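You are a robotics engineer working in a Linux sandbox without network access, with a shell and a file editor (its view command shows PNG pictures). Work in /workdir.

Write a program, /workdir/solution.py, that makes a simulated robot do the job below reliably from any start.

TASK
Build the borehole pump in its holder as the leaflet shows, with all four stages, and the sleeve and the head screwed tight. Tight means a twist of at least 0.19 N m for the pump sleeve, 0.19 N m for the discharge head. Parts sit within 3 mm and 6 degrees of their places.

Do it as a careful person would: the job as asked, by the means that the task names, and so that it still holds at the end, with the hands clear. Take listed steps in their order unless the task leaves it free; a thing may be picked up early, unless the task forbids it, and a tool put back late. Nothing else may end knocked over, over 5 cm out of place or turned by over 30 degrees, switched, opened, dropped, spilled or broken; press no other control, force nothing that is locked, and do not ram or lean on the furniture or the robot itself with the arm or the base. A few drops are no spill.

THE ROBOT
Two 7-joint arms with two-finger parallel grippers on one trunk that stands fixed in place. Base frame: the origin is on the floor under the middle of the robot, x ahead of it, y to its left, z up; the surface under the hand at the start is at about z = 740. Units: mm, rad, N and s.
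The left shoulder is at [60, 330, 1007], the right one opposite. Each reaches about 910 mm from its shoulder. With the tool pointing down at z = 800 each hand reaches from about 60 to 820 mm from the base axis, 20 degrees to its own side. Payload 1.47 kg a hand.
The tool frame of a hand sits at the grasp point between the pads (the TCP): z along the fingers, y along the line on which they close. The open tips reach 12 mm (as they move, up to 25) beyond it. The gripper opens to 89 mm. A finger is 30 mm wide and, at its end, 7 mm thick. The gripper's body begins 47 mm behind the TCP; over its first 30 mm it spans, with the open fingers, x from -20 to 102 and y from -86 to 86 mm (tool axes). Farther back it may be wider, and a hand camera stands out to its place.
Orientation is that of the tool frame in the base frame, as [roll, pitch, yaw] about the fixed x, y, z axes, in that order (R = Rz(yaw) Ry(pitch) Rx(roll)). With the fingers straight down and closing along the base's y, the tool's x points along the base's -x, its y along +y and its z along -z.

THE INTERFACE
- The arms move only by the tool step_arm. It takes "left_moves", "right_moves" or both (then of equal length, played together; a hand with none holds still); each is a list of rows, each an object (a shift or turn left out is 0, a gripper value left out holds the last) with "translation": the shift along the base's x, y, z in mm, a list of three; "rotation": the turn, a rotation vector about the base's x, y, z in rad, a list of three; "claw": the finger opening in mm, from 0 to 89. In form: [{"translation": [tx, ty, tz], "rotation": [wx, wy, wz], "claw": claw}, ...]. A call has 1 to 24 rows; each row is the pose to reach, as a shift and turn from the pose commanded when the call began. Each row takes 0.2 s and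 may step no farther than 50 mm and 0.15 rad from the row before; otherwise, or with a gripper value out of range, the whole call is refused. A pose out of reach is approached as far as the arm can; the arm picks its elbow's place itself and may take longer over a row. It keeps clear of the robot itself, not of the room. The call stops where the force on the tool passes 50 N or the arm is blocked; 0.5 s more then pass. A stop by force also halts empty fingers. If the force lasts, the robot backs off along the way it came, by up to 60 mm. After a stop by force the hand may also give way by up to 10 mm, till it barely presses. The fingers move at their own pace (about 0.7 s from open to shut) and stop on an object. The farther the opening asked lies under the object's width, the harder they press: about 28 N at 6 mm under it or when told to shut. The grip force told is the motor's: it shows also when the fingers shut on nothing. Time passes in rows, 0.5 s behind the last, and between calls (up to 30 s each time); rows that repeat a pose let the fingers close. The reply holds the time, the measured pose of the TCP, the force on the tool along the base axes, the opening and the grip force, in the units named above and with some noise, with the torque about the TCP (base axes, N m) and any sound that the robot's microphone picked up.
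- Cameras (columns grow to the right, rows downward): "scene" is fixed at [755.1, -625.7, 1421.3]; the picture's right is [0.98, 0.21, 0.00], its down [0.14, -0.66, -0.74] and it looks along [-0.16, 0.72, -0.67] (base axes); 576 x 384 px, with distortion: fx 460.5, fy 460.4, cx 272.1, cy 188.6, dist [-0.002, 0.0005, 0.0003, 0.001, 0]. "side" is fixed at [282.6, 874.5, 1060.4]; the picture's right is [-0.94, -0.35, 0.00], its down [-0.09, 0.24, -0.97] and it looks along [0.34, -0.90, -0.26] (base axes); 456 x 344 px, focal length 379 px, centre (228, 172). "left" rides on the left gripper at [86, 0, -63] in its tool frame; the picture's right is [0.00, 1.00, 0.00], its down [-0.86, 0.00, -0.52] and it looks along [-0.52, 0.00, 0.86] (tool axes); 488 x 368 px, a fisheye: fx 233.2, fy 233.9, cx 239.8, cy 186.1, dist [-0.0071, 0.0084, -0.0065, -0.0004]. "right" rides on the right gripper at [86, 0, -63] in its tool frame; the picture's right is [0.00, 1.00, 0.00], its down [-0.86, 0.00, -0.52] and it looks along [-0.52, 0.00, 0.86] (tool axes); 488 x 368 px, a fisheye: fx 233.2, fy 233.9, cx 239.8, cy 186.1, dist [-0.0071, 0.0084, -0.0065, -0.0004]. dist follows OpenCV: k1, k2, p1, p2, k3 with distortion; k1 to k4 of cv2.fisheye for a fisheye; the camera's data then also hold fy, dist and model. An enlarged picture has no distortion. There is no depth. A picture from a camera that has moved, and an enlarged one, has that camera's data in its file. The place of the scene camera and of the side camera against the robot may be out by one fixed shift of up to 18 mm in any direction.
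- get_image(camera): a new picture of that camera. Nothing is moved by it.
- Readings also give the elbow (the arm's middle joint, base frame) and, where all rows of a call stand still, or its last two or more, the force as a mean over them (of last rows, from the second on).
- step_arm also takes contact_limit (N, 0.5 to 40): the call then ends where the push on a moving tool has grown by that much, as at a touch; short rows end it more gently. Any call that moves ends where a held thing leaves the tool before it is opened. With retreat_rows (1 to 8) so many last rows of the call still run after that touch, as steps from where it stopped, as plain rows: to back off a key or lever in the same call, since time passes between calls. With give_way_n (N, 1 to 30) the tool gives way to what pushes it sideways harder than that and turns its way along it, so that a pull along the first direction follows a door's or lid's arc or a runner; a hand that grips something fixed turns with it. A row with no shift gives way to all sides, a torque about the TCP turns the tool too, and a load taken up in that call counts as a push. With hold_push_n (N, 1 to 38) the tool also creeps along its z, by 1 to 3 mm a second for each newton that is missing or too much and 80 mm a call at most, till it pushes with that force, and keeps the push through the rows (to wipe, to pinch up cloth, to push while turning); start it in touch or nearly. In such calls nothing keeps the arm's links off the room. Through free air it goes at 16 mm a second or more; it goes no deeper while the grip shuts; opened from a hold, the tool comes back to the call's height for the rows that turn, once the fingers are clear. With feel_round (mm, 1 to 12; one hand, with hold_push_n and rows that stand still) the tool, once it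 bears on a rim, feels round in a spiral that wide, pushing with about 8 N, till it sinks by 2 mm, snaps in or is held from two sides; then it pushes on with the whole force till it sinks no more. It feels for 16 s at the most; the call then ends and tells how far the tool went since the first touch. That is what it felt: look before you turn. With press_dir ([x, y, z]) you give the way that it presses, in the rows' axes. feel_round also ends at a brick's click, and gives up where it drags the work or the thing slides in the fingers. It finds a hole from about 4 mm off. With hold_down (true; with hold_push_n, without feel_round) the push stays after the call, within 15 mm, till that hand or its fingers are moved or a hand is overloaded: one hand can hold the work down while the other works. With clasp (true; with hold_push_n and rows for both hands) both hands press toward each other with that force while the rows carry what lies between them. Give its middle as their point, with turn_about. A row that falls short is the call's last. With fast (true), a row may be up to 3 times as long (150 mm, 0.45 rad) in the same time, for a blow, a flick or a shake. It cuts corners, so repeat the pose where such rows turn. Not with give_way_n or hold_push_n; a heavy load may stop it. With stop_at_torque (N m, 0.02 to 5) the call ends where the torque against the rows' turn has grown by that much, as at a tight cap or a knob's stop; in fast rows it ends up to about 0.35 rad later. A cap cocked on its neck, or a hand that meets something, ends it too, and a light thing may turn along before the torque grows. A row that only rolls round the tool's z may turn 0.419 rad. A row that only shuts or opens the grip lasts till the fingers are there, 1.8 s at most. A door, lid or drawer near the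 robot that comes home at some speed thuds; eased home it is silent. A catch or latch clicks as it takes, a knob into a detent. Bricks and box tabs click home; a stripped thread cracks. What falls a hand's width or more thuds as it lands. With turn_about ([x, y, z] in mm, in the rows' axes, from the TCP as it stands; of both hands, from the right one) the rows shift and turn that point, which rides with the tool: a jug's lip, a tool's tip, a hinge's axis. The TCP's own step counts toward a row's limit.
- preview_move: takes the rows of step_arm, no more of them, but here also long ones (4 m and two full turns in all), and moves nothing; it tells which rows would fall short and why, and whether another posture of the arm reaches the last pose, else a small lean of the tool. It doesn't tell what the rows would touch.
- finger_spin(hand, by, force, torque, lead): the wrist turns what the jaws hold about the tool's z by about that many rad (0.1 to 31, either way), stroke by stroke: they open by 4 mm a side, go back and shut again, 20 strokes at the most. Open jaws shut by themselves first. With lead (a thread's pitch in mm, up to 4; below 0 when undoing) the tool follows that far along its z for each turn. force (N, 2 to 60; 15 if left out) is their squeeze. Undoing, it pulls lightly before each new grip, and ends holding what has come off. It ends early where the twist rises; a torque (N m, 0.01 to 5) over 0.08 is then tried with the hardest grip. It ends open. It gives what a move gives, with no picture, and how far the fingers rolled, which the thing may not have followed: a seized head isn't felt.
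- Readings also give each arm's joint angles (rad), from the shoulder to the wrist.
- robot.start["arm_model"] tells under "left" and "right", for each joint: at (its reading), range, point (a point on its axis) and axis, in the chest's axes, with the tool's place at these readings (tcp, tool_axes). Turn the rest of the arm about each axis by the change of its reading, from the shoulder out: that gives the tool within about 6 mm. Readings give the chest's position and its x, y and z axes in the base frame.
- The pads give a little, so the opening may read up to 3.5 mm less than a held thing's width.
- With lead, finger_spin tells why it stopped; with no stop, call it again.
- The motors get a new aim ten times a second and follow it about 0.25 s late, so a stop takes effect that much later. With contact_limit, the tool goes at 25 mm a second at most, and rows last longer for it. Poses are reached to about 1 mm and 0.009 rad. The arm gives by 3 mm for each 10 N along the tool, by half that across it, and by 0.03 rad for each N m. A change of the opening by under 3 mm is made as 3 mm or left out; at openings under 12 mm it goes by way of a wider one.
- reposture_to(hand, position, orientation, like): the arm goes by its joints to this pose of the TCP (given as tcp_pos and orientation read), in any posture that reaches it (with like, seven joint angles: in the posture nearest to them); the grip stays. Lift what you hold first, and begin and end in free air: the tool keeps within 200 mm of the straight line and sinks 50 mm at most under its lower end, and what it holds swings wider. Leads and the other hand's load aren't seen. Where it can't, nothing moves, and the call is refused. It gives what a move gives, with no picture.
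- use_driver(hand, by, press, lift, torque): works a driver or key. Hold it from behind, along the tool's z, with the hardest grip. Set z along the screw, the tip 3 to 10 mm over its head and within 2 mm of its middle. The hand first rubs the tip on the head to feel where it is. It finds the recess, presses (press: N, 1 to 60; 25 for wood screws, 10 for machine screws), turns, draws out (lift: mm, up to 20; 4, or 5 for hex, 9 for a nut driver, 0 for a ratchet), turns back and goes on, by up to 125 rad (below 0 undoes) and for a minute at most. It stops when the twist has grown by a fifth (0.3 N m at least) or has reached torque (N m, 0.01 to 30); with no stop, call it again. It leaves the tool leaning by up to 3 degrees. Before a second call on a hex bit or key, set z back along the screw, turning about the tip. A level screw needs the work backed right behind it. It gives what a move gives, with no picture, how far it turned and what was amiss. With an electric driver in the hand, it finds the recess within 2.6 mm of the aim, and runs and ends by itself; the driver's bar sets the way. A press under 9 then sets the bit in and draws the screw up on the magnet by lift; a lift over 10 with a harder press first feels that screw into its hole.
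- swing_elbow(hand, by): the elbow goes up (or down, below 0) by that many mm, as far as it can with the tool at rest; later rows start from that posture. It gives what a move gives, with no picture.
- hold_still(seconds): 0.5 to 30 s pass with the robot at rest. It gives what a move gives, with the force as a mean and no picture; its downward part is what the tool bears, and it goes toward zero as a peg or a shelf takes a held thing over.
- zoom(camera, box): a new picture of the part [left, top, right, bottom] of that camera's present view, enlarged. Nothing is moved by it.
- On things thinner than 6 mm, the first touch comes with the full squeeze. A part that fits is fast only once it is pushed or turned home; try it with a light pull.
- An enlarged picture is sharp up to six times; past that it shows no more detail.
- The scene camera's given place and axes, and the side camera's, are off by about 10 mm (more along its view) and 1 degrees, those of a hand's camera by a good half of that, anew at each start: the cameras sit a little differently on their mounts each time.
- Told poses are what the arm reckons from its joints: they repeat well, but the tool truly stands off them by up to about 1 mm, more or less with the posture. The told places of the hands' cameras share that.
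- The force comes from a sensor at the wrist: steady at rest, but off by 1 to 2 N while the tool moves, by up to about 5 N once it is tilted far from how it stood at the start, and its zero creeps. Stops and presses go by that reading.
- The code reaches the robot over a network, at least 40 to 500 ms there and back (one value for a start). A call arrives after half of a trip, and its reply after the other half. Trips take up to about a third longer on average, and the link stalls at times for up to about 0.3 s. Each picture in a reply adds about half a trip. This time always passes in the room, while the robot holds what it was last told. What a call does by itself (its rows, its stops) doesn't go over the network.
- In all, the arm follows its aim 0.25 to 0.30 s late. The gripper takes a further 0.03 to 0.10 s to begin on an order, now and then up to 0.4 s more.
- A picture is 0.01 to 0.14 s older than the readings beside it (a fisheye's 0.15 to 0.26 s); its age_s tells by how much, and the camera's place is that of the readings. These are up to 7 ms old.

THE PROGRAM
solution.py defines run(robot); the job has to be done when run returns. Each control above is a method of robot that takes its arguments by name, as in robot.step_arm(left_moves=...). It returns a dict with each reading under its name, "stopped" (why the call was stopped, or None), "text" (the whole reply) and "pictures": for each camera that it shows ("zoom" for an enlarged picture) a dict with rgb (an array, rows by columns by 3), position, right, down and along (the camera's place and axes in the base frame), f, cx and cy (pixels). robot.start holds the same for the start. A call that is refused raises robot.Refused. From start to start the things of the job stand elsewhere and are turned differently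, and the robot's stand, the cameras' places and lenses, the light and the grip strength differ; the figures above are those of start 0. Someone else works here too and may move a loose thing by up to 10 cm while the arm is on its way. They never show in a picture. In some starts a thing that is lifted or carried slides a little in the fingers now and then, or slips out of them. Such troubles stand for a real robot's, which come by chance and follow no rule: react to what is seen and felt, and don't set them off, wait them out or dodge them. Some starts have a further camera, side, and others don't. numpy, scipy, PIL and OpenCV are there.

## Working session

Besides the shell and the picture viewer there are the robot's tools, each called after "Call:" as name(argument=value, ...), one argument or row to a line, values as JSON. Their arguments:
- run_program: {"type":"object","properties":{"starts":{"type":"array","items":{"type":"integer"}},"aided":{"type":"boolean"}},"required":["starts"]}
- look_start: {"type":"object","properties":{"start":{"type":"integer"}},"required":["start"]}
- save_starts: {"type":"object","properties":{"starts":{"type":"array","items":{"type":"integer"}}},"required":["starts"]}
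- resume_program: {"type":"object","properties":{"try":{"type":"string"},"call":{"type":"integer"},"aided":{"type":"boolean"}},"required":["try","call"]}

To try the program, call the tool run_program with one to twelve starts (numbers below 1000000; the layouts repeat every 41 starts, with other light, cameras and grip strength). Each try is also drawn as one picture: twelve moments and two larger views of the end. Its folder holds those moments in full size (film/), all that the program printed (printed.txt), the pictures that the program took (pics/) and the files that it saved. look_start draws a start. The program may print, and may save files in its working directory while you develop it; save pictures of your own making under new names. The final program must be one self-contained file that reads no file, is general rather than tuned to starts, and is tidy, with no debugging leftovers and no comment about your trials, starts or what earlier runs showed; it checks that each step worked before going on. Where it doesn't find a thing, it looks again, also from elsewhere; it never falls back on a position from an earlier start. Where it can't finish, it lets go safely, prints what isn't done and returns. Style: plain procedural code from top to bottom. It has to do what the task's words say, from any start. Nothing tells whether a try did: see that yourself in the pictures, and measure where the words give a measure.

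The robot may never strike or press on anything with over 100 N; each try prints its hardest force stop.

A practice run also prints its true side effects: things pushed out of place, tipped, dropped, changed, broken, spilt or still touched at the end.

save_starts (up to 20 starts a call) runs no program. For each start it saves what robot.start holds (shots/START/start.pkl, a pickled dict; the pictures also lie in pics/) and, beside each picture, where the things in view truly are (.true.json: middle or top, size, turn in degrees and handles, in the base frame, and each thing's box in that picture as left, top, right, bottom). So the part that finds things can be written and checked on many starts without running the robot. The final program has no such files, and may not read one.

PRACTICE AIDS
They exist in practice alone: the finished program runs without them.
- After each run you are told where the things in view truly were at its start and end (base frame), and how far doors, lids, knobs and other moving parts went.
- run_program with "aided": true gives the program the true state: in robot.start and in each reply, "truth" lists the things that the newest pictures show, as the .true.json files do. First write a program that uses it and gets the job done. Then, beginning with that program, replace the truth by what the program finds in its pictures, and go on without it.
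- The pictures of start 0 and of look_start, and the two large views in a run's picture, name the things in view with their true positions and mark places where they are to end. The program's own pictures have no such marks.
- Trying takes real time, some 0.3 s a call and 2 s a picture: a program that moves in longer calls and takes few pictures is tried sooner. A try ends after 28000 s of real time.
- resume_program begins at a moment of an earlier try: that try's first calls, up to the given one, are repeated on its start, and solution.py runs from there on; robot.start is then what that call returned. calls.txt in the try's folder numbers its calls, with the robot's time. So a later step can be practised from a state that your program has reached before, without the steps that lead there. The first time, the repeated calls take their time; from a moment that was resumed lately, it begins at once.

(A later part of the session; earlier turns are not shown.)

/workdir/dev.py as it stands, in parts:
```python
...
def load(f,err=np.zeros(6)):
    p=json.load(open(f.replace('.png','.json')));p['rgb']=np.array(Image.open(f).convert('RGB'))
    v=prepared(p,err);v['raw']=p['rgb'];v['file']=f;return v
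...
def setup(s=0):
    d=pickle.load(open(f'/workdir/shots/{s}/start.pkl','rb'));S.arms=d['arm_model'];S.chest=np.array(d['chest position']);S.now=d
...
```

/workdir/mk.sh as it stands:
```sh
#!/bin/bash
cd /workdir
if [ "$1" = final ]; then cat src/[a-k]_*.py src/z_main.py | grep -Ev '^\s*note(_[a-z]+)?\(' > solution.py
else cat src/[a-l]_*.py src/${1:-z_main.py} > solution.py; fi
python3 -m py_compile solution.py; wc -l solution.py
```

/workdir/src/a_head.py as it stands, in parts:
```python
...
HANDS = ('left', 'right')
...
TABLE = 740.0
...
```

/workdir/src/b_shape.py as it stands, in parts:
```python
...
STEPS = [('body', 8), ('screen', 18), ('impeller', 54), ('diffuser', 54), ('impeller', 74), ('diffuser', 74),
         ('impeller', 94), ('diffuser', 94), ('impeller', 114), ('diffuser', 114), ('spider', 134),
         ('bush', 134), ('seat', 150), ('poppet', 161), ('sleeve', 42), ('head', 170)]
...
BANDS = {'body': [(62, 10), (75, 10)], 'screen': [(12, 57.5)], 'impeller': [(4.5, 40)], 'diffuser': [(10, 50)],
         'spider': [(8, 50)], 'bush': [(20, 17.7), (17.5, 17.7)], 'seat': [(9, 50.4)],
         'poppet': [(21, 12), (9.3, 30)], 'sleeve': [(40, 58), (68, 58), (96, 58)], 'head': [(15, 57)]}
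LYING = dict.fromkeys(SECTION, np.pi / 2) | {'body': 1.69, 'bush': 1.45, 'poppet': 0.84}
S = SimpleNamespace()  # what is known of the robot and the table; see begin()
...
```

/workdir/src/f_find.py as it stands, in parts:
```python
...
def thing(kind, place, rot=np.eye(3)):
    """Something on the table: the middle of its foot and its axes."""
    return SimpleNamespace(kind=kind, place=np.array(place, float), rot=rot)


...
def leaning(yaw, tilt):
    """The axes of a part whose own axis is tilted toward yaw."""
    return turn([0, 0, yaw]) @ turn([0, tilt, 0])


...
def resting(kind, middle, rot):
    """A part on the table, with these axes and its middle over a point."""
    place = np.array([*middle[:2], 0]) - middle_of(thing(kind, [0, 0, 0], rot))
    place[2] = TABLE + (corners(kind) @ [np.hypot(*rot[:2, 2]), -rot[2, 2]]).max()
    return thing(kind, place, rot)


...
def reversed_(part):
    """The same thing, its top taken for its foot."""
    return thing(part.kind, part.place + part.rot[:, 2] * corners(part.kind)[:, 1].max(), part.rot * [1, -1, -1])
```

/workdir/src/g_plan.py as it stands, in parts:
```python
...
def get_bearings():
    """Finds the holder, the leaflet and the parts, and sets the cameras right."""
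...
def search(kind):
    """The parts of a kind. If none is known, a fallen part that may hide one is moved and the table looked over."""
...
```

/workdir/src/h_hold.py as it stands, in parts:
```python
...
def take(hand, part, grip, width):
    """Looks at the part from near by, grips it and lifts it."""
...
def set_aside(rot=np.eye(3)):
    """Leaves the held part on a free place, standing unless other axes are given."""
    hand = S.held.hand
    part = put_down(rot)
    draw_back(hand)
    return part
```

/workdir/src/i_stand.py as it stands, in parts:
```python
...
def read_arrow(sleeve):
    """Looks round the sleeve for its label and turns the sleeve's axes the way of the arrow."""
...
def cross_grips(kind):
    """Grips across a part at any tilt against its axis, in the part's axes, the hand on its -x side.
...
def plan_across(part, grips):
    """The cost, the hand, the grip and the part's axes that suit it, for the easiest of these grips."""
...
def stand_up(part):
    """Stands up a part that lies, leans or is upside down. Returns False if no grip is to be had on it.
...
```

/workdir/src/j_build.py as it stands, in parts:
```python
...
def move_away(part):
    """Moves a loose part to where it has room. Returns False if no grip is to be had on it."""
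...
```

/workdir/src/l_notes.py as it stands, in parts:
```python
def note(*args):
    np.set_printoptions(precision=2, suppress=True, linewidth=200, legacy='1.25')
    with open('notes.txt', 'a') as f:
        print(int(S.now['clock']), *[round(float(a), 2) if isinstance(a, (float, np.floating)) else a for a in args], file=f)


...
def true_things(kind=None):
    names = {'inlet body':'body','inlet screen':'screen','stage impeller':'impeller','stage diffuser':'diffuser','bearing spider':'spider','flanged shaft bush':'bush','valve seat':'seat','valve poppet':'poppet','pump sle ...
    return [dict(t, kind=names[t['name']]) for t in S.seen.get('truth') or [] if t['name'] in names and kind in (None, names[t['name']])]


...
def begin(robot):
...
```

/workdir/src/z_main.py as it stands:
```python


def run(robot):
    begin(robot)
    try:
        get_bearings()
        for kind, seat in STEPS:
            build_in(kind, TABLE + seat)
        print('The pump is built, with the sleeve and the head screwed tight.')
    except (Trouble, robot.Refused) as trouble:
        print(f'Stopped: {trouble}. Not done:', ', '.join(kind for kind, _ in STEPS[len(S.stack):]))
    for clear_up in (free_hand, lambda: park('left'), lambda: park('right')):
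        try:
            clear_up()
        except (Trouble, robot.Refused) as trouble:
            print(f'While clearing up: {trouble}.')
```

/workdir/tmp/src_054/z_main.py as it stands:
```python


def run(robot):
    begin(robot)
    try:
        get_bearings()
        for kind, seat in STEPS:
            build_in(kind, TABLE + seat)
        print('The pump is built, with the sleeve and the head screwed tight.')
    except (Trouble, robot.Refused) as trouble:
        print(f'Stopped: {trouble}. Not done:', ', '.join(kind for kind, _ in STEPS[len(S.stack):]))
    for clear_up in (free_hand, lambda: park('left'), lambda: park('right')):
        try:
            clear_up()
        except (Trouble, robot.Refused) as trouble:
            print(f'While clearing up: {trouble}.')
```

Call:
run_program(
  starts=[100002,100003,100001,100023],
  aided=true,
)

```text
start 100002: the program ran to its end; ended at 458 s after 320 calls; force stops 0; side effects: none; picture: runs/063_start100002/film.png
truly, at the start (base frame, mm): inlet body middle [498.0, 360.0, 813.0], turned 167.0 degrees; inlet screen middle [643.0, 252.0, 752.0], turned 135.0 degrees; stage impeller middle [524.0, 251.0, 749.0], turned -144.0 degrees; stage diffuser middle [498.0, 92.0, 750.0], turned 159.0 degrees; stage impeller middle [576.0, 367.0, 749.0], turned -98.0 degrees; stage diffuser middle [711.0, -137.0, 750.0], turned 145.0 degrees; stage impeller middle [282.0, 317.0, 749.0], turned -149.0 degrees; stage diffuser middle [471.0, -207.0, 750.0], turned -16.0 degrees; stage impeller middle [416.0, 91.0, 749.0], turned 100.0 degrees; stage diffuser middle [534.0, -129.0, 750.0], turned 18.0 degrees; bearing spider middle [721.0, 344.0, 748.0], turned 87.0 degrees; flanged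 shaft bush middle [683.0, 542.0, 752.0], turned 142.0 degrees; valve seat middle [579.0, -238.0, 749.0], turned -95.0 degrees; valve poppet middle [530.0, -45.0, 754.0], turned -80.0 degrees; pump sleeve middle [656.0, 23.0, 769.0], turned -27.0 degrees; discharge head middle [774.0, -38.0, 762.0], turned 167.0 degrees
truly, at the end (base frame, mm): inlet body middle [571.0, 130.0, 821.0], turned 90.0 degrees; inlet screen middle [571.0, 130.0, 770.0], turned 95.0 degrees; stage impeller middle [571.0, 130.0, 803.0], turned -30.0 degrees; stage diffuser middle [572.0, 130.0, 804.0], turned 144.0 degrees; stage impeller middle [571.0, 130.0, 823.0], turned -30.0 degrees; stage diffuser middle [571.0, 131.0, 844.0], turned -110.0 degrees; stage impeller middle [571.0, 130.0, 863.0], turned 30.0 degrees; stage diffuser middle [570.0, 131.0, 864.0], turned -63.0 degrees; stage impeller middle [571.0, 130.0, 843.0], turned -150.0 degrees; stage diffuser middle [572.0, 131.0, 824.0], turned 137.0 degrees; bearing spider middle [721.0, 344.0, 748.0], turned 87.0 degrees; flanged shaft bush middle [683.0, 542.0, 752.0], turned 142.0 degrees; valve seat middle [579.0, -238.0, 749.0], turned -95.0 degrees; valve poppet middle [530.0, -45.0, 754.0], turned -80.0 degrees; pump sleeve middle [656.0, 23.0, 769.0], turned -27.0 degrees; discharge head middle [774.0, -38.0, 762.0], turned 167.0 degrees

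start 100003: the program ran to its end; ended at 544 s after 383 calls; force stops 0; side effects: none; picture: runs/063_start100003/film.png
truly, at the start (base frame, mm): inlet body middle [714.0, 321.0, 813.0], turned -107.0 degrees; inlet screen middle [766.0, 477.0, 752.0], turned 84.0 degrees; stage impeller middle [491.0, 75.0, 749.0], turned 27.0 degrees; stage diffuser middle [670.0, -186.0, 750.0], turned -20.0 degrees; stage impeller middle [790.0, 224.0, 749.0], turned -118.0 degrees; stage diffuser middle [587.0, 65.0, 750.0], turned -102.0 degrees; stage impeller middle [560.0, 147.0, 749.0], turned 11.0 degrees; stage diffuser middle [650.0, -316.0, 750.0], turned -3.0 degrees; stage impeller middle [609.0, 446.0, 749.0], turned 123.0 degrees; stage diffuser middle [733.0, -343.0, 750.0], turned -87.0 degrees; bearing spider middle [517.0, 283.0, 748.0], turned 81.0 degrees; flanged shaft bush middle [681.0, 162.0, 752.0], turned -136.0 degrees; valve seat middle [509.0, -221.0, 749.0], turned 101.0 degrees; valve poppet middle [780.0, -201.0, 754.0], turned -171.0 degrees; pump sleeve middle [857.0, -86.0, 769.0], turned -6.0 degrees; discharge head middle [787.0, 91.0, 762.0], turned 110.0 degrees
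truly, at the end (base frame, mm): inlet body middle [671.0, 79.0, 821.0], turned -90.0 degrees; inlet screen middle [671.0, 79.0, 770.0], turned 68.0 degrees; stage impeller middle [671.0, 79.0, 823.0], turned 90.0 degrees; stage diffuser middle [671.0, 79.0, 864.0], turned 70.0 degrees; stage impeller middle [671.0, 79.0, 864.0], turned -91.0 degrees; stage diffuser middle [671.0, 79.0, 804.0], turned -117.0 degrees; stage impeller middle [671.0, 79.0, 803.0], turned 94.0 degrees; stage diffuser middle [672.0, 79.0, 824.0], turned 102.0 degrees; stage impeller middle [671.0, 79.0, 843.0], turned -151.0 degrees; stage diffuser middle [671.0, 79.0, 844.0], turned 32.0 degrees; bearing spider middle [517.0, 283.0, 748.0], turned 81.0 degrees; flanged shaft bush middle [681.0, 162.0, 752.0], turned -136.0 degrees; valve seat middle [509.0, -221.0, 749.0], turned 101.0 degrees; valve poppet middle [780.0, -201.0, 754.0], turned -171.0 degrees; pump sleeve middle [857.0, -86.0, 769.0], turned -6.0 degrees; discharge head middle [787.0, 91.0, 762.0], turned 110.0 degrees
Trying again: the screen slipped out of the fingers.
Trying again: the screen slipped out of the fingers.
Trying again: the impeller slipped out of the fingers.

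start 100001: the program ran to its end; ended at 514 s after 311 calls; force stops 0; side effects: none; picture: runs/063_start100001/film.png
truly, at the start (base frame, mm): inlet body middle [675.0, 74.0, 813.0], turned 171.0 degrees; inlet screen middle [508.0, 302.0, 752.0], turned 139.0 degrees; stage impeller middle [497.0, 101.0, 749.0], turned -107.0 degrees; stage diffuser middle [550.0, -82.0, 750.0], turned -15.0 degrees; stage impeller middle [720.0, 206.0, 749.0], turned 99.0 degrees; stage diffuser middle [511.0, -198.0, 750.0], turned 109.0 degrees; stage impeller middle [467.0, -77.0, 749.0], turned -142.0 degrees; stage diffuser middle [447.0, -324.0, 750.0], turned 28.0 degrees; stage impeller middle [635.0, 199.0, 749.0], turned 90.0 degrees; stage diffuser middle [705.0, -332.0, 750.0], turned -125.0 degrees; bearing spider middle [454.0, 392.0, 748.0], turned -147.0 degrees; flanged shaft bush middle [460.0, 193.0, 752.0], turned 67.0 degrees; valve seat middle [307.0, -78.0, 749.0], turned 152.0 degrees; valve poppet middle [540.0, 168.0, 754.0], turned 51.0 degrees; pump sleeve middle [662.0, -62.0, 769.0], turned 17.0 degrees; discharge head middle [710.0, -206.0, 762.0], turned 118.0 degrees
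truly, at the end (base frame, mm): inlet body middle [570.0, 29.0, 821.0], turned 89.0 degrees; inlet screen middle [570.0, 29.0, 770.0], turned -85.0 degrees; stage impeller middle [570.0, 29.0, 803.0], turned -151.0 degrees; stage diffuser middle [569.0, 28.0, 804.0], turned 64.0 degrees; stage impeller middle [570.0, 29.0, 843.0], turned -151.0 degrees; stage diffuser middle [570.0, 28.0, 844.0], turned -147.0 degrees; stage impeller middle [570.0, 29.0, 863.0], turned -32.0 degrees; stage diffuser middle [570.0, 29.0, 864.0], turned 103.0 degrees; stage impeller middle [570.0, 29.0, 823.0], turned 151.0 degrees; stage diffuser middle [570.0, 29.0, 824.0], turned -7.0 degrees; bearing spider middle [454.0, 392.0, 748.0], turned -147.0 degrees; flanged shaft bush middle [460.0, 193.0, 752.0], turned 67.0 degrees; valve seat middle [307.0, -78.0, 749.0], turned 152.0 degrees; valve poppet middle [540.0, 168.0, 754.0], turned 51.0 degrees; pump sleeve middle [662.0, -62.0, 769.0], turned 17.0 degrees; discharge head middle [710.0, -206.0, 762.0], turned 118.0 degrees

start 100023: the program ran to its end; ended at 451 s after 333 calls; force stops 0; side effects: none; picture: runs/063_start100023/film.png
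truly, at the start (base frame, mm): inlet body middle [650.0, 60.0, 813.0], turned -143.0 degrees; inlet screen middle [712.0, 219.0, 752.0], turned -33.0 degrees; stage impeller middle [425.0, 100.0, 749.0], turned 23.0 degrees; stage diffuser middle [516.0, 88.0, 750.0], turned 45.0 degrees; stage impeller middle [592.0, 361.0, 749.0], turned -63.0 degrees; stage diffuser middle [569.0, -339.0, 750.0], turned 88.0 degrees; stage impeller middle [670.0, 141.0, 749.0], turned -6.0 degrees; stage diffuser middle [615.0, -141.0, 750.0], turned -92.0 degrees; stage impeller middle [472.0, -15.0, 749.0], turned -166.0 degrees; stage diffuser middle [722.0, -260.0, 750.0], turned 41.0 degrees; bearing spider middle [514.0, 177.0, 748.0], turned 170.0 degrees; flanged shaft bush middle [523.0, 380.0, 752.0], turned -144.0 degrees; valve seat middle [395.0, -274.0, 749.0], turned 125.0 degrees; valve poppet middle [538.0, -110.0, 754.0], turned -26.0 degrees; pump sleeve middle [712.0, -118.0, 769.0], turned 151.0 degrees; discharge head middle [624.0, -232.0, 762.0], turned 0.0 degrees
truly, at the end (base frame, mm): inlet body middle [570.0, -20.0, 821.0], turned -90.0 degrees; inlet screen middle [571.0, -21.0, 770.0], turned -60.0 degrees; stage impeller middle [571.0, -20.0, 843.0], turned 90.0 degrees; stage diffuser middle [571.0, -21.0, 804.0], turned 117.0 degrees; stage impeller middle [571.0, -20.0, 823.0], turned -30.0 degrees; stage diffuser middle [571.0, -20.0, 844.0], turned -150.0 degrees; stage impeller middle [571.0, -21.0, 863.0], turned 90.0 degrees; stage diffuser middle [571.0, -20.0, 824.0], turned -16.0 degrees; stage impeller middle [571.0, -20.0, 803.0], turned -90.0 degrees; stage diffuser middle [571.0, -20.0, 864.0], turned 162.0 degrees; bearing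 spider middle [514.0, 177.0, 748.0], turned 170.0 degrees; flanged shaft bush middle [523.0, 380.0, 752.0], turned -144.0 degrees; valve seat middle [395.0, -274.0, 749.0], turned 125.0 degrees; valve poppet middle [538.0, -110.0, 754.0], turned -26.0 degrees; pump sleeve middle [712.0, -118.0, 769.0], turned 151.0 degrees; discharge head middle [624.0, -232.0, 762.0], turned 0.0 degrees
Trying again: the impeller was not gripped.
```

```bash
cd /workdir && grep -h "ease\|YAWS impeller" runs/063_*/notes.txt | sed 's/.*YAWS.*\(([^(]*\)$/   -> \1/' | cut -c1-90 | paste -sd' ' | sed 's/-> \([^]]*\]\)/-> \1\n/g' | cut -c1-260; grep -B3 -A3 "not gripped" runs/063_start100023/notes.txt runs/062_start10000[2346]/notes.txt | grep -v stray | grep "grip\|locate" | cut -c1-140
```

```text
230 ease [ 0.   0.8 -0. ] [570.1  28.5 850.8] 231 ease [-0.4  0.8 -0. ] [570.1  28.5 851.2] 232 ease [ 0.  -0.1  0. ] [570.1  29.6 851.6]    -> ('imp', 803, -1.0)]
 305 ease [0. 0. 0.] [570.7  28.5 851.5]    -> ('imp', 823, 1.0)]
 388 ease [0.1 0.1 0. ] [570.9  29.2 860.1]    -> ('imp', 823, 1.0)]
 468 ease [0.  0.1 0. ] [570.2  28.6 880.2]    -> ('imp', 823, 1.0)]
 205 ease [-1.5  0.   0. ] [571.1 129.2 850.8] 206 ease [-1.4  0.2  0. ] [571.  129.2 850.7] 207 ease [-1.1  0.   0. ] [570.7 129.2 850.7] 208 ease [-1.2  0.1  0. ] [570.4 129.  850.5]    -> ('imp', 803, 0.0)]
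 271 ease [-1.1  1.2 -0. ] [571.1 129.3 850.3] 272 ease [-0.9  0.9 -0. ] [571.2 129.1 851.4] 273 ease [-0.4 -0.4 -0. ] [570.5 129.5 851.6] 274 ease [-0.2 -0.8  0. ] [570.5 129.6 851.6]    -> ('imp', 823, 0.0)]
 338 ease [-1.2 -0.8  0. ] [573.3 129.4 860.2] 339 ease [-1.1 -0.3  0. ] [573.  129.4 860.1] 341 ease [-0.7  0.4  0. ] [572.  129.3 859.9] 342 ease [-0.8  0.4  0. ] [571.9 129.1 860. ]    -> ('imp', 843, 1.0)]
 414 ease [-0.4 -1.1  0. ] [568.9 125.7 884.3] 415 ease [-0.5 -1.   0. ] [568.9 125.8 884.4] 416 ease [-0.3 -0.7  0. ] [568.9 125.8 884.4] 417 ease [-0.1 -0.2  0. ] [568.9 125.7 884.4]    -> ('imp', 843, 0.0)]
 265 ease [0.1 0.3 0. ] [671.   79.  851.1]    -> ('imp', 803, 5.0)]
 360 ease [0.2 0.2 0. ] [671.2  78.4 851.4]    -> ('imp', 803, 4.0)]
 431 ease [-1.1 -0.5  0. ] [671.9  78.7 860.1] 432 ease [-1.2 -0.4  0. ] [672.   78.7 860.5] 433 ease [-0.5  0.6  0. ] [671.7  78.3 860.5] 434 ease [0.3 0.7 0. ] [671.6  78.3 860.5]    -> ('imp', 844, -1.0)]
 502 ease [-0.5  0.7  0. ] [669.4  79.6 882.6] 503 ease [-0.5  0.5  0. ] [669.4  79.7 882.6] 504 ease [ 0.1 -0.5  0. ] [669.   80.1 883.1] 505 ease [-0.1  0.3  0. ] [669.2  79.8 882.8]    -> ('imp', 843, -1.0)]
 182 ease [ 0.3 -0.1  0. ] [570.8 -22.1 851.4]    -> ('imp', 803, 0.0)]
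 278 ease [-0.5  0.9  0. ] [570.8 -22.4 851.1] 279 ease [-0.4  0.8  0. ] [570.9 -22.2 851.5] 280 ease [-0.2  0.6  0. ] [570.9 -22.2 851.5] 281 ease [ 0.8 -0.5  0. ] [570.9 -21.5 851.8]    -> ('imp', 803, 0.0)]
 349 ease [ 0.2 -0.2 -0. ] [570.8 -19.7 859.8]    -> ('imp', 803, 0.0)]
 412 ease [-0.2 -0.1 -0. ] [571.  -20.8 879.9]    -> ('imp', 803, 0.0)]

runs/063_start100023/notes.txt:252 TROUBLE the impeller was not gripped
runs/063_start100023/notes.txt-259 locate impeller 0.88 0.88 [0.18 0.07 0.  ]
runs/063_start100023/notes.txt-264 grip impeller 40.0 [ 0.12 -0.07  0.25] 0.02
runs/062_start100002/notes.txt:523 TROUBLE the diffuser was not gripped
runs/062_start100002/notes.txt-534 locate diffuser 0.83 0.81 [-1.14 -1.02  0.  ]
runs/062_start100002/notes.txt-540 grip diffuser 49.1 [-0.64  0.17 -0.62] 14.61
runs/062_start100003/notes.txt:430 TROUBLE the diffuser was not gripped
runs/062_start100003/notes.txt-445 locate diffuser 0.8 0.83 [1.65 0.29 0.  ]
runs/062_start100003/notes.txt-451 grip diffuser 50.8 [-0.24  0.56 -0.12] 15.01
runs/062_start100004/notes.txt:238 TROUBLE the impeller was not gripped
runs/062_start100004/notes.txt-247 locate impeller 0.81 0.86 [-2.27  0.62  0.  ]
runs/062_start100004/notes.txt-253 grip impeller 40.0 [ 0.57 -0.02  0.15] 0.09
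runs/062_start100006/notes.txt:1308 TROUBLE the sleeve was not gripped
runs/062_start100006/notes.txt-1325 locate sleeve 0.71 0.74 [-0.44 -0.44 -0.  ]
```

```bash
cd /workdir && for f in runs/063_start100023 runs/062_start10000[2346]; do grep -v "stray\|YAWS" $f/notes.txt | grep -B5 "not gripped" | cut -c1-110; echo; done
```

```text
217 plan (0.0, 'left')
224 locate impeller 0.87 0.89 [-0.74  0.6   0.  ]
229 grip impeller 31.6 [ 0.14 -0.6   0.75] 0.31
239 missing 0 ['impeller']
252 pose impeller 0.81 [604.81 166.19 750.93] 0.73
252 TROUBLE the impeller was not gripped

480 plan (0.65, 'right')
491 locate diffuser 0.82 0.83 [-1.42 -1.51  0.  ]
496 grip diffuser False [2.26 2.51 4.88] 14.92
508 missing 0 ['diffuser']
523 pose diffuser 0.68 [ 761.48 -128.98  748.05] 3.86
523 TROUBLE the diffuser was not gripped

389 plan (0.65, 'right')
398 locate diffuser 0.81 0.82 [ 0.24 -0.43  0.  ]
404 grip diffuser 42.4 [ 0.6   1.13 -0.52] 14.84
416 missing 0 ['diffuser']
430 pose diffuser 0.7 [ 582.9  -205.59  750.18] 4.44
430 TROUBLE the diffuser was not gripped

189 locate impeller 0.82 0.85 [-0.47 -0.28  0.  ]
194 grip impeller 31.9 [ 0.17 -0.02  0.25] 0.19
206 missing 0 ['impeller', 'impeller']
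219 pose impeller 0.81 [553.45 453.61 750.94] 0.63
238 pose impeller 0.82 [498.95 253.09 750.86] 1.25
238 TROUBLE the impeller was not gripped

1216 grip sleeve False [ 18.82 -13.77  24.84] 0.66
1232 missing 0 ['sleeve']
1250 pose sleeve 0.51 [ 342.82 -128.38  756.76] 92.78
1289 missing 40 ['sleeve']
1308 pose sleeve 0.7 [ 341.38 -128.65  769.08] 89.98
1308 TROUBLE the sleeve was not gripped
```

```bash
cd /workdir && grep -v "stray\|YAWS" runs/062_start100006/notes.txt | awk '$1>1140 && $1<1235' | cut -c1-130; awk '$2>1185 && $2<1222' runs/062_start100006/trace.txt | sed 's/\[[-0-9., ]*\] \["[^"]*"//' | cut -c1-230
```

```text
1146 grip sleeve 58.1 [0.28 0.19 0.06] 20.63
1148 put sleeve 1.07 [ 390. -150.  740.]
1171 locate sleeve 0.63 0.62 [-1.26  1.27  0.  ]
1171 label 0.0
1179 locate sleeve 0.67 0.66 [-0.21  0.17  0.  ]
1179 label -0.07
1179 across sleeve 3.29 right (3.141592653589793, 58) 2.6 False True
1191 locate sleeve 0.62 0.58 [ 0.38 -0.8   0.  ]
1198 grip sleeve 58.1 [ 0.13 -0.79  0.02] 31.17
1199 put sleeve 1.07 [ 438.08 -198.08  768.9 ]
1216 grip sleeve False [ 18.82 -13.77  24.84] 0.66
1232 missing 0 ['sleeve']
682 1188.8 repo r [405.3, -191.0, 997.2] [3.138, 0.538, -1.206] 88.3 [-0.1, -0.6, 0.2] [0.075, -0.26, 0.002, 2.272, 0.529, 1.335, 1.101] []
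683 1190.4 step r [403.1, -191.0, 911.0] [-3.14, 0.545, -1.201] 71.6 [-0.3, -0.7, 0.5] ]
684 1191.6 hold r [403.2, -191.0, 911.1] [-3.14, 0.545, -1.201] 71.6 [-0.2, -0.9, 0.2] [0.086, -0.155, 0.012, 2.423, 0.593, 1.112, 0.969] []
686 1193.3 step r [398.8, -174.1, 880.3] [3.14, 0.539, -1.208] 71.6 [0.1, -0.9, 0.6] ]
687 1196.0 step r [389.9, -153.7, 841.8] [-3.136, 0.544, -1.203] 71.6 [0.3, -1.2, 0.5] ]
688 1198.2 step r [390.2, -153.9, 842.2] [-3.136, 0.544, -1.203] 58.1 [0.2, -0.4, 0.4] ]
689 1199.6 step r [389.6, -153.7, 902.2] [-3.136, 0.544, -1.204] 58.1 [-0.1, -0.7, -3.1] ]
690 1202.9 step r [390.5, -153.8, 1081.7] [-3.136, 0.544, -1.203] 58.1 [-0.2, -0.6, -3.1] ]
691 1208.2 repo r [414.5, -174.1, 1012.7] [-3.129, -1.023, 2.349] 58.1 [0.1, -0.3, -3.1] [-0.002, 0.202, -0.012, 1.859, 0.67, 1.874, -2.44] []
692 1210.2 step r [414.2, -174.5, 833.2] [3.138, -1.034, 2.362] 58.1 [-0.1, -0.1, -2.0] ]
693 1211.3 step r [413.9, -174.3, 833.3] [-3.14, -1.031, 2.358] 58.1 [-0.3, -0.7, -3.0] , "stopped in row 2 (right hand): the force on the tool changed by as much as was asked; the commanded pose now lies on the row's line, as far
694 1213.1 step r [414.2, -174.3, 833.4] [3.142, -1.031, 2.36] 68.9 [-0.2, -0.8, 0.3] ]
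695 1216.5 step r [385.9, -141.4, 799.8] [3.136, -0.01, 2.367] 68.9 [-0.4, -0.8, 0.2] , 'heard: thud', "stopped in row 13 (right hand): the force on the tool changed by as much as was asked; the commanded pose now lies on the row'
696 1217.7 step r [385.8, -142.5, 799.8] [3.138, -0.011, 2.365] 72.1 [-0.5, -1.1, 0.3] ]
697 1219.3 step r [386.1, -143.3, 879.8] [3.136, -0.011, 2.365] 71.6 [-0.1, -0.6, 0.1] ]
```

```bash
cd /workdir && grep -c "across sleeve" runs/0[4-6]*/notes.txt | awk -F: '$2>0' | awk -F: '{c[$2]++} END{for(k in c) print k, c[k]}'; for f in $(grep -c "across sleeve" runs/0[4-6]*/notes.txt | awk -F: '$2>1{print $1}'); do echo $f; grep "across sleeve\|label\|TROUBLE.*sleeve" $f | cut -c1-80 | sed 's/3.141592653589793/pi/' | paste -sd'|' | cut -c1-500; done; grep -v "stray\|YAWS" runs/062_start100006/notes.txt | awk '$1>1100 && $1<1150 || $1>1300 && $1<1420' | cut -c1-130;
```

```text
1 52
2 4
3 1
runs/040_start128/notes.txt
551 label 0.09|551 across sleeve 0.63 right 3.14 1.4 True|573 TROUBLE the sleeve slipped out of the fingers|607 label -0.07|607 across sleeve 0.63 right 3.14 1.4 True
runs/053_start274/notes.txt
771 TROUBLE the sleeve is no longer where it was|779 label 0.06|779 across sleeve 1.79 right 3.14 1.2 True|796 TROUBLE the sleeve slipped out of the fingers|836 label -0.05|836 across sleeve 1.35 left 0 0.8 True
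runs/058_start250/notes.txt
757 label 0.0|767 label -0.02|767 across sleeve 3.5 right 3.14 1.4 True|813 label 0.0|821 label -0.08|821 across sleeve 3.29 left 3.14 2.6 False
runs/062_start100003/notes.txt
878 label 0.0|888 label -0.01|896 label 0.0|903 label -0.02|903 across sleeve 3.42 right (pi, 58) 1.4 True True|940 label 0.0|947 label -0.07|947 across sleeve 3.29 left (pi, 58) 2.6 False True|1034 TROUBLE the sleeve is caught on the pump
runs/062_start100006/notes.txt
1093 label -0.01|1105 label 0.0|1118 label -0.02|1131 label 0.0|1131 across sleeve 0.53 right (pi, 58) 1.2 True True|1171 label 0.0|1179 label -0.07|1179 across sleeve 3.29 right (pi, 58) 2.6 False True|1308 TROUBLE the sleeve was not gripped|1325 label 0.09|1325 across sleeve 0.52 right (pi, 58) 1.0 True True
1105 locate sleeve 0.73 0.77 [-0.21 -0.74 -0.01]
1105 label 0.0
1118 locate sleeve 0.63 0.7 [0.22 0.57 0.01]
1118 label -0.02
1131 locate sleeve 0.71 0.77 [-0.36 -0.91 -0.01]
1131 label 0.0
1131 across sleeve 0.53 right (3.141592653589793, 58) 1.2 True True
1140 locate sleeve 0.55 0.54 [-0.74  0.38  0.01]
1146 grip sleeve 58.1 [0.28 0.19 0.06] 20.63
1148 put sleeve 1.07 [ 390. -150.  740.]
1308 pose sleeve 0.7 [ 341.38 -128.65  769.08] 89.98
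1308 TROUBLE the sleeve was not gripped
1325 locate sleeve 0.71 0.74 [-0.44 -0.44 -0.  ]
1325 label 0.09
1325 across sleeve 0.52 right (3.141592653589793, 58) 1.0 True True
1337 locate sleeve 0.71 0.7 [-0.98  1.06  0.  ]
1344 grip sleeve 57.5 [0.58 0.57 0.5 ] 33.0
1345 put sleeve 0.86 [ 390. -330.  740.]
1361 plan (0.0, 'right')
1371 locate sleeve 0.74 0.75 [-0.98 -0.51  0.  ]
1377 grip sleeve 58.1 [ 0.33 -0.3   0.09] 0.21
1386 held sleeve [-0.13 -0.53 -0.    0.  ] [ 0.16 -0.54 -0.62 -0.  ] [0.82 0.81]
1386 TRUTH sleeve [ 0.66 -0.33  0.2 ] tilt 0 0.11 yaw 18.92
1386 axis poppet [2.61 0.65] 0.94 [0.47 0.81]
1396 lower sleeve False 0.2 [-0.28 -0.09  0.2 ] [-1.2, -1.4, -2.6]
1401 seated sleeve 1.0 0.8 0.8 0.42
```

```bash
cd /workdir && cat > t46.py <<'EOF'
from dev import *
setup(0);S.holder,S.leaflet,part=pickle.load(open('tmp/poppet30.pkl','rb'))
S.barred={h:[] for h in HANDS};S.held=None
S.stack=[thing(k,[*S.holder.place[:2],TABLE+z]) for k,z in STEPS[:14]]
for bands in ([40],[50],[58],[68],[96],[68,96]):
    BANDS['sleeve']=[(b,58) for b in bands]
    G=cross_grips('sleeve');print(bands)
    for st in sorted({g.style for g in G}):
        f=lambda c:sorted({round(float(g.tilt),1) for g in G if g.style==st and c(g)})
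        print('   ',round(st[0]),'stands',f(lambda g:g.stands),'both',f(lambda g:g.stands and g.lies),'lies',f(lambda g:g.lies and not g.stands),'tips',f(lambda g:not g.lies and not g.stands))
    out=[]
    for xy in ((390,-150),(390,-330),(390,90),(450,260),(390,390),(570,-250),(600,300)):
        part=resting('sleeve',xy,leaning(0,np.pi));S.parts=[part]
        c,h,g,a=plan_across(part,G);out.append((round(float(c),1),round(float(g.tilt),1)))
    print('    ',out)
EOF
python3 t46.py; for f in runs/058_start250 runs/062_start100003; do t=$(grep "across sleeve 3.29" $f/notes.txt | cut -d' ' -f1);  awk -v t=$t '$2>t+14 && $2<t+62' $f/trace.txt | sed 's/\[[-0-9., ]*\] \["[^"]*"//' | cut -c1-130; echo; done
```

```text
[40]
    0 stands [0.8] both [0.8] lies [1.0, 1.2, 1.4, 1.6, 1.8, 2.0, 2.2, 2.4] tips []
    3 stands [1.2, 1.4] both [1.2, 1.4] lies [1.4, 1.6, 1.8, 2.0, 2.2, 2.4, 2.6] tips [2.8, 3.0]
     [(3.3, 2.6), (3.3, 2.6), (3.3, 2.6), (3.3, 2.6), (3.3, 2.6), (3.3, 2.6), (3.3, 2.6)]
[50]
    0 stands [0.8] both [0.8] lies [1.0, 1.2, 1.4, 1.6, 1.8, 2.0, 2.2, 2.4] tips []
    3 stands [1.2, 1.4] both [1.2, 1.4] lies [1.6, 1.8, 2.0, 2.2, 2.4, 2.6] tips [2.8, 3.0]
     [(3.5, 2.4), (3.5, 2.4), (3.5, 2.4), (3.5, 2.4), (3.5, 2.4), (3.5, 2.4), (3.5, 2.4)]
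[58]
    0 stands [0.8] both [0.8] lies [1.0, 1.2, 1.4, 1.6, 1.8, 2.0, 2.2, 2.4] tips []
    3 stands [1.0, 1.2, 1.4] both [1.0, 1.2, 1.4] lies [1.6, 1.8, 2.0, 2.2, 2.4, 2.6] tips [2.8, 3.0]
     [(3.8, 2.2), (3.8, 2.2), (3.8, 2.2), (3.8, 2.2), (3.8, 2.2), (3.8, 2.2), (3.8, 2.2)]
[68]
    0 stands [0.8] both [0.8] lies [1.0, 1.2, 1.4, 1.6, 1.8, 2.0, 2.2] tips []
    3 stands [0.8, 1.0, 1.2, 1.4] both [0.8, 1.0, 1.2, 1.4] lies [1.6, 1.8, 2.0, 2.2, 2.4] tips []
     [(3.8, 2.2), (3.8, 2.2), (3.8, 2.2), (3.8, 2.2), (3.8, 2.2), (3.8, 2.2), (3.8, 2.2)]
[96]
    0 stands [0.0, 0.2, 0.4, 0.6, 0.8] both [0.6, 0.8] lies [1.0, 1.2, 1.4, 1.6, 1.8, 2.0] tips []
    3 stands [0.0, 0.2, 0.4, 0.6, 0.8, 1.0, 1.2, 1.4] both [0.8, 1.0, 1.2, 1.4] lies [1.6, 1.8, 2.0, 2.2, 2.4] tips []
     [(4.9, 2.4), (4.9, 2.4), (4.9, 2.4), (4.9, 2.4), (4.9, 2.4), (4.9, 2.4), (4.9, 2.4)]
[68, 96]
    0 stands [0.0, 0.2, 0.4, 0.6, 0.8] both [0.6, 0.8] lies [1.0, 1.2, 1.4, 1.6, 1.8, 2.0, 2.2] tips []
    3 stands [0.0, 0.2, 0.4, 0.6, 0.8, 1.0, 1.2, 1.4] both [0.8, 1.0, 1.2, 1.4] lies [1.6, 1.8, 2.0, 2.2, 2.4] tips []
     [(3.8, 2.2), (3.8, 2.2), (3.8, 2.2), (3.8, 2.2), (3.8, 2.2), (3.8, 2.2), (3.8, 2.2)]
449 835.4 hold r [339.9, -460.1, 1037.3] [3.14, -0.002, 0.002] 88.8 [0.1, -0.1, 0.5] [-0.414, -0.588, -0.016, 2.37, -0.01, 1.358, 
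451 837.5 step l [362.9, -62.5, 880.7] [-3.141, 0.543, -3.089] 70.5 [0.9, -0.3, -0.1] ]
452 840.6 step l [386.7, -61.3, 842.6] [-3.14, 0.543, -3.089] 70.5 [0.6, 0.2, 0.1] ]
453 843.0 step l [386.5, -61.4, 842.6] [-3.138, 0.543, -3.09] 57.2 [0.3, 0.2, 0.2] ]
454 844.6 step l [386.6, -61.0, 902.4] [-3.14, 0.543, -3.09] 57.2 [0.8, -0.2, -3.4] ]
455 847.5 step l [386.2, -61.4, 1081.4] [-3.14, 0.543, -3.09] 57.2 [0.8, 0.0, -3.4] ]
456 850.3 repo l [414.7, 24.6, 1011.5] [-3.136, -1.024, -2.361] 56.8 [-0.3, -0.2, -3.3] [0.29, 0.258, -0.002, 1.813, 0.859, 1.679,
457 852.5 step l [413.9, 24.3, 832.9] [-3.138, -1.03, -2.353] 56.8 [-0.5, -0.1, -3.2] ]
458 856.5 step l [414.8, 24.8, 771.8] [-3.138, -1.038, -2.355] 56.8 [-0.1, 0.2, -2.3] , "stopped in row 15 (left hand): the force 
459 858.1 step l [414.8, 24.6, 772.0] [-3.131, -1.028, -2.361] 67.5 [-0.4, -0.1, 0.0] ]
460 862.1 step l [367.7, -22.6, 774.7] [3.142, 0.567, -2.358] 67.5 [1.2, -0.1, -0.6] ]
461 864.2 step l [367.8, -22.4, 774.7] [3.141, 0.567, -2.356] 56.8 [1.3, -0.5, -0.7] ]
462 865.8 step l [367.7, -21.7, 834.7] [3.14, 0.565, -2.358] 56.8 [1.3, 0.0, -3.8] ]
463 868.4 step l [367.7, -22.3, 1013.4] [3.142, 0.571, -2.351] 56.8 [1.2, -0.1, -4.0] ]
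464 871.3 repo l [394.4, -116.4, 1079.6] [-3.138, -1.0, -2.36] 56.8 [-0.4, 0.2, -3.5] [0.532, 0.328, 0.028, 1.552, 0.953, 1.581, -
465 873.5 step l [393.2, -115.1, 899.3] [3.138, -1.007, -2.351] 56.8 [-0.7, -0.1, -3.3] ]
466 877.5 step l [393.9, -115.8, 835.9] [3.138, -1.007, -2.351] 56.8 [-0.6, -0.4, -2.9] , "stopped in row 15 (left hand): the forc
467 879.2 step l [394.1, -115.9, 835.9] [3.138, -1.007, -2.351] 67.5 [-0.3, -0.1, -0.1] ]
468 881.1 step l [442.0, -67.4, 878.9] [3.138, -1.007, -2.351] 67.5 [-0.3, -0.1, 0.0] ]

643 961.8 step l [364.8, -63.5, 880.4] [-3.14, 0.545, -3.091] 72.0 [1.0, -0.1, 0.4] ]
644 964.4 step l [388.4, -60.5, 842.1] [3.136, 0.534, -3.095] 72.0 [0.8, 0.2, 0.8] ]
645 966.3 step l [388.5, -60.7, 842.3] [3.138, 0.534, -3.093] 57.2 [0.6, 0.5, 0.7] ]
646 967.5 step l [388.6, -61.3, 902.5] [3.136, 0.534, -3.095] 57.2 [1.0, 0.1, -2.9] ]
647 970.2 step l [388.9, -60.6, 1081.8] [3.136, 0.534, -3.095] 57.2 [1.0, 0.0, -3.0] ]
648 972.7 repo l [414.4, 24.0, 1011.7] [3.138, -1.033, -2.356] 56.8 [1.0, 0.0, -5.1] [0.305, 0.265, -0.019, 1.806, 0.866, 1.689, -
649 974.5 step l [413.4, 24.8, 832.6] [-3.136, -1.038, -2.365] 56.8 [1.0, -0.3, -4.8] ]
650 978.1 step l [413.5, 25.2, 771.6] [-3.136, -1.045, -2.365] 56.8 [1.3, 0.3, -3.7] , "stopped in row 15 (left hand): the force o
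651 979.3 step l [413.4, 25.2, 771.7] [-3.129, -1.038, -2.37] 67.6 [1.2, -0.2, -1.9] ]
652 982.9 step l [368.1, -22.4, 774.5] [-3.141, 0.567, -2.355] 67.6 [-0.4, 1.0, 0.2] ]
653 984.2 step l [367.9, -22.4, 774.7] [-3.141, 0.567, -2.355] 56.8 [-0.6, 0.6, 0.1] ]
654 985.4 step l [367.3, -21.8, 834.7] [3.14, 0.565, -2.356] 56.8 [-0.8, 0.7, -3.4] ]
655 988.0 step l [367.3, -22.4, 1013.9] [-3.142, 0.567, -2.354] 56.8 [-0.5, 0.9, -3.2] ]
656 990.5 repo l [394.9, -116.7, 1078.3] [3.142, -1.002, -2.358] 56.8 [0.6, -0.1, -5.5] [0.527, 0.333, 0.033, 1.55, 0.953, 1.583, 
657 992.4 step l [395.1, -116.7, 899.5] [-3.142, -1.002, -2.356] 56.8 [1.1, -0.3, -5.2] ]
658 996.0 step l [394.5, -116.9, 835.2] [-3.142, -1.002, -2.356] 56.8 [0.9, -0.2, -5.0] , "stopped in row 15 (left hand): the forc
659 997.1 step l [394.5, -117.0, 835.1] [-3.142, -1.002, -2.356] 67.6 [1.2, 0.1, -1.7] ]
660 998.3 step l [442.1, -69.2, 878.4] [3.135, -1.005, -2.346] 67.6 [1.2, 0.3, -1.7] ]
661 1000.5 step l [441.9, -68.8, 1001.6] [3.135, -1.005, -2.346] 67.6 [1.1, -0.1, -1.7] ]
662 1002.1 repo l [405.6, -105.0, 1001.5] [3.14, -0.261, -2.353] 67.6 [0.0, -0.3, -1.3] [0.771, 0.264, 0.028, 1.63, 0.269, 1.255, 
663 1003.3 step l [405.1, -104.0, 945.5] [3.14, -0.262, -2.354] 71.6 [-0.3, -0.4, -1.1] ]
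664 1004.3 hold r [340.4, -459.7, 1036.9] [3.136, 0.0, 0.003] 88.8 [0.1, 0.1, 0.1] [-0.415, -0.588, -0.012, 2.37, -0.01, 1.356, -0
666 1005.4 step l [399.6, -113.1, 911.8] [-3.14, -0.253, -2.364] 71.6 [-0.3, -0.6, -1.2] ]
667 1008.0 step l [392.3, -121.3, 868.1] [-3.142, -0.262, -2.354] 71.6 [-0.1, -0.3, -1.2] ]
```

```bash
cd /workdir && sed -i "s/'sleeve': \[(40, 58), (68, 58), (96, 58)\]/'sleeve': [(68, 58), (96, 58)]/" src/b_shape.py && cat > src/y_sleeve.py <<'EOF'


def run(robot):
    begin(robot)
    get_bearings()
    for go in range(2):
        try:
            sleeve = search('sleeve')[0]
            read_arrow(sleeve)
            vars(sleeve).update(vars(reversed_(sleeve)))
            if go:
                vars(sleeve).update(vars(reversed_(sleeve)))
                grips = [g for g in cross_grips('sleeve') if g.lies and g.stands]
                cost, hand, grip, axes = plan_across(sleeve, grips)
                sleeve.rot = axes
                take(hand, sleeve, (sleeve.place + axes @ grip.place, axes @ grip.rot), 58)
                sleeve = set_aside(leaning(0, np.pi / 2))
                vars(sleeve).update(vars(reversed_(sleeve)))
            stand_up(sleeve)
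            S.arrow_read = False
            sleeve = search('sleeve')[0]
            read_arrow(sleeve)
            note('UP1', sleeve.rot[2, 2], [(t['centre'], t['tilt']) for t in true_things('sleeve')])
            move_away(sleeve)
            sleeve = search('sleeve')[0]
            read_arrow(sleeve)
            note('UP2', sleeve.rot[2, 2], [(t['centre'], t['tilt']) for t in true_things('sleeve')])
        except Trouble as trouble:
            note('TROUBLE', trouble)
EOF
./mk.sh y_sleeve.py
```

```text
1716 solution.py
```

Call:
run_program(
  starts=[100006,100003,250],
  aided=true,
)

```text
start 100006: the program ran to its end; ended at 398 s after 241 calls; force stops 0; side effects: none; picture: runs/064_start100006/film.png
truly, at the start (base frame, mm): inlet body middle [595.0, 365.0, 813.0], turned 167.0 degrees; inlet screen middle [552.0, 86.0, 752.0], turned 63.0 degrees; stage impeller middle [489.0, -6.0, 749.0], turned 40.0 degrees; stage diffuser middle [733.0, -50.0, 750.0], turned 179.0 degrees; stage impeller middle [611.0, 254.0, 749.0], turned 91.0 degrees; stage diffuser middle [645.0, -146.0, 750.0], turned 178.0 degrees; stage impeller middle [384.0, 173.0, 749.0], turned -30.0 degrees; stage diffuser middle [686.0, 109.0, 750.0], turned -58.0 degrees; stage impeller middle [474.0, 178.0, 749.0], turned -27.0 degrees; stage diffuser middle [802.0, -200.0, 750.0], turned 132.0 degrees; bearing spider middle [469.0, 330.0, 748.0], turned -139.0 degrees; flanged shaft bush middle [394.0, 43.0, 752.0], turned 123.0 degrees; valve seat middle [726.0, -371.0, 749.0], turned 169.0 degrees; valve poppet middle [465.0, -393.0, 754.0], turned -82.0 degrees; pump sleeve middle [487.0, -236.0, 769.0], turned -84.0 degrees; discharge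 head middle [626.0, -241.0, 762.0], turned 76.0 degrees
truly, at the end (base frame, mm): inlet body middle [595.0, 365.0, 813.0], turned 167.0 degrees; inlet screen middle [552.0, 86.0, 752.0], turned 63.0 degrees; stage impeller middle [489.0, -6.0, 749.0], turned 40.0 degrees; stage diffuser middle [733.0, -50.0, 750.0], turned 179.0 degrees; stage impeller middle [611.0, 254.0, 749.0], turned 91.0 degrees; stage diffuser middle [653.0, -147.0, 750.0], turned 174.0 degrees; stage impeller middle [384.0, 173.0, 749.0], turned -30.0 degrees; stage diffuser middle [686.0, 109.0, 750.0], turned -58.0 degrees; stage impeller middle [474.0, 178.0, 749.0], turned -27.0 degrees; stage diffuser middle [802.0, -200.0, 750.0], turned 132.0 degrees; bearing spider middle [469.0, 330.0, 748.0], turned -139.0 degrees; flanged shaft bush middle [394.0, 43.0, 752.0], turned 123.0 degrees; valve seat middle [726.0, -371.0, 749.0], turned 169.0 degrees; valve poppet middle [465.0, -393.0, 754.0], turned -82.0 degrees; pump sleeve middle [569.0, -168.0, 769.0], turned -39.0 degrees; discharge head middle [626.0, -241.0, 762.0], turned 76.0 degrees

start 100003: the program ran to its end; ended at 343 s after 207 calls; force stops 0; side effects: none; picture: runs/064_start100003/film.png
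truly, at the start (base frame, mm): inlet body middle [714.0, 321.0, 813.0], turned -107.0 degrees; inlet screen middle [766.0, 477.0, 752.0], turned 84.0 degrees; stage impeller middle [491.0, 75.0, 749.0], turned 27.0 degrees; stage diffuser middle [670.0, -186.0, 750.0], turned -20.0 degrees; stage impeller middle [790.0, 224.0, 749.0], turned -118.0 degrees; stage diffuser middle [587.0, 65.0, 750.0], turned -102.0 degrees; stage impeller middle [560.0, 147.0, 749.0], turned 11.0 degrees; stage diffuser middle [650.0, -316.0, 750.0], turned -3.0 degrees; stage impeller middle [609.0, 446.0, 749.0], turned 123.0 degrees; stage diffuser middle [733.0, -343.0, 750.0], turned -87.0 degrees; bearing spider middle [517.0, 283.0, 748.0], turned 81.0 degrees; flanged shaft bush middle [681.0, 162.0, 752.0], turned -136.0 degrees; valve seat middle [509.0, -221.0, 749.0], turned 101.0 degrees; valve poppet middle [780.0, -201.0, 754.0], turned -171.0 degrees; pump sleeve middle [857.0, -86.0, 769.0], turned -6.0 degrees; discharge head middle [787.0, 91.0, 762.0], turned 110.0 degrees
truly, at the end (base frame, mm): inlet body middle [714.0, 321.0, 813.0], turned -107.0 degrees; inlet screen middle [766.0, 477.0, 752.0], turned 84.0 degrees; stage impeller middle [491.0, 75.0, 749.0], turned 27.0 degrees; stage diffuser middle [670.0, -186.0, 750.0], turned -20.0 degrees; stage impeller middle [790.0, 224.0, 749.0], turned -118.0 degrees; stage diffuser middle [587.0, 65.0, 750.0], turned -102.0 degrees; stage impeller middle [560.0, 147.0, 749.0], turned 11.0 degrees; stage diffuser middle [650.0, -316.0, 750.0], turned -3.0 degrees; stage impeller middle [609.0, 446.0, 749.0], turned 123.0 degrees; stage diffuser middle [733.0, -343.0, 750.0], turned -87.0 degrees; bearing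 spider middle [517.0, 283.0, 748.0], turned 81.0 degrees; flanged shaft bush middle [681.0, 162.0, 752.0], turned -136.0 degrees; valve seat middle [509.0, -221.0, 749.0], turned 101.0 degrees; valve poppet middle [780.0, -201.0, 754.0], turned -171.0 degrees; pump sleeve middle [390.0, -90.0, 808.0], turned -146.0 degrees; discharge head middle [787.0, 91.0, 762.0], turned 110.0 degrees

start 250: the program ran to its end; ended at 431 s after 206 calls; force stops 0; side effects: none; picture: runs/064_start250/film.png
truly, at the start (base frame, mm): inlet body middle [714.0, 321.0, 813.0], turned -107.0 degrees; inlet screen middle [766.0, 477.0, 752.0], turned 84.0 degrees; stage impeller middle [491.0, 75.0, 749.0], turned 27.0 degrees; stage diffuser middle [670.0, -186.0, 750.0], turned -20.0 degrees; stage impeller middle [790.0, 224.0, 749.0], turned -118.0 degrees; stage diffuser middle [587.0, 65.0, 750.0], turned -102.0 degrees; stage impeller middle [560.0, 147.0, 749.0], turned 11.0 degrees; stage diffuser middle [650.0, -316.0, 750.0], turned -3.0 degrees; stage impeller middle [609.0, 446.0, 749.0], turned 123.0 degrees; stage diffuser middle [733.0, -343.0, 750.0], turned -87.0 degrees; bearing spider middle [517.0, 283.0, 748.0], turned 81.0 degrees; flanged shaft bush middle [681.0, 162.0, 752.0], turned -136.0 degrees; valve seat middle [509.0, -221.0, 749.0], turned 101.0 degrees; valve poppet middle [780.0, -201.0, 754.0], turned -171.0 degrees; pump sleeve middle [857.0, -86.0, 769.0], turned -6.0 degrees; discharge head middle [787.0, 91.0, 762.0], turned 110.0 degrees
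truly, at the end (base frame, mm): inlet body middle [714.0, 321.0, 813.0], turned -107.0 degrees; inlet screen middle [766.0, 477.0, 752.0], turned 84.0 degrees; stage impeller middle [491.0, 75.0, 749.0], turned 27.0 degrees; stage diffuser middle [670.0, -186.0, 750.0], turned -20.0 degrees; stage impeller middle [790.0, 224.0, 749.0], turned -118.0 degrees; stage diffuser middle [587.0, 65.0, 750.0], turned -102.0 degrees; stage impeller middle [560.0, 147.0, 749.0], turned 11.0 degrees; stage diffuser middle [650.0, -316.0, 750.0], turned -3.0 degrees; stage impeller middle [609.0, 446.0, 749.0], turned 123.0 degrees; stage diffuser middle [733.0, -343.0, 750.0], turned -87.0 degrees; bearing spider middle [517.0, 283.0, 748.0], turned 81.0 degrees; flanged shaft bush middle [681.0, 162.0, 752.0], turned -136.0 degrees; valve seat middle [509.0, -221.0, 749.0], turned 101.0 degrees; valve poppet middle [780.0, -201.0, 754.0], turned -171.0 degrees; pump sleeve middle [391.0, -90.0, 808.0], turned -146.0 degrees; discharge head middle [787.0, 91.0, 762.0], turned 110.0 degrees
```

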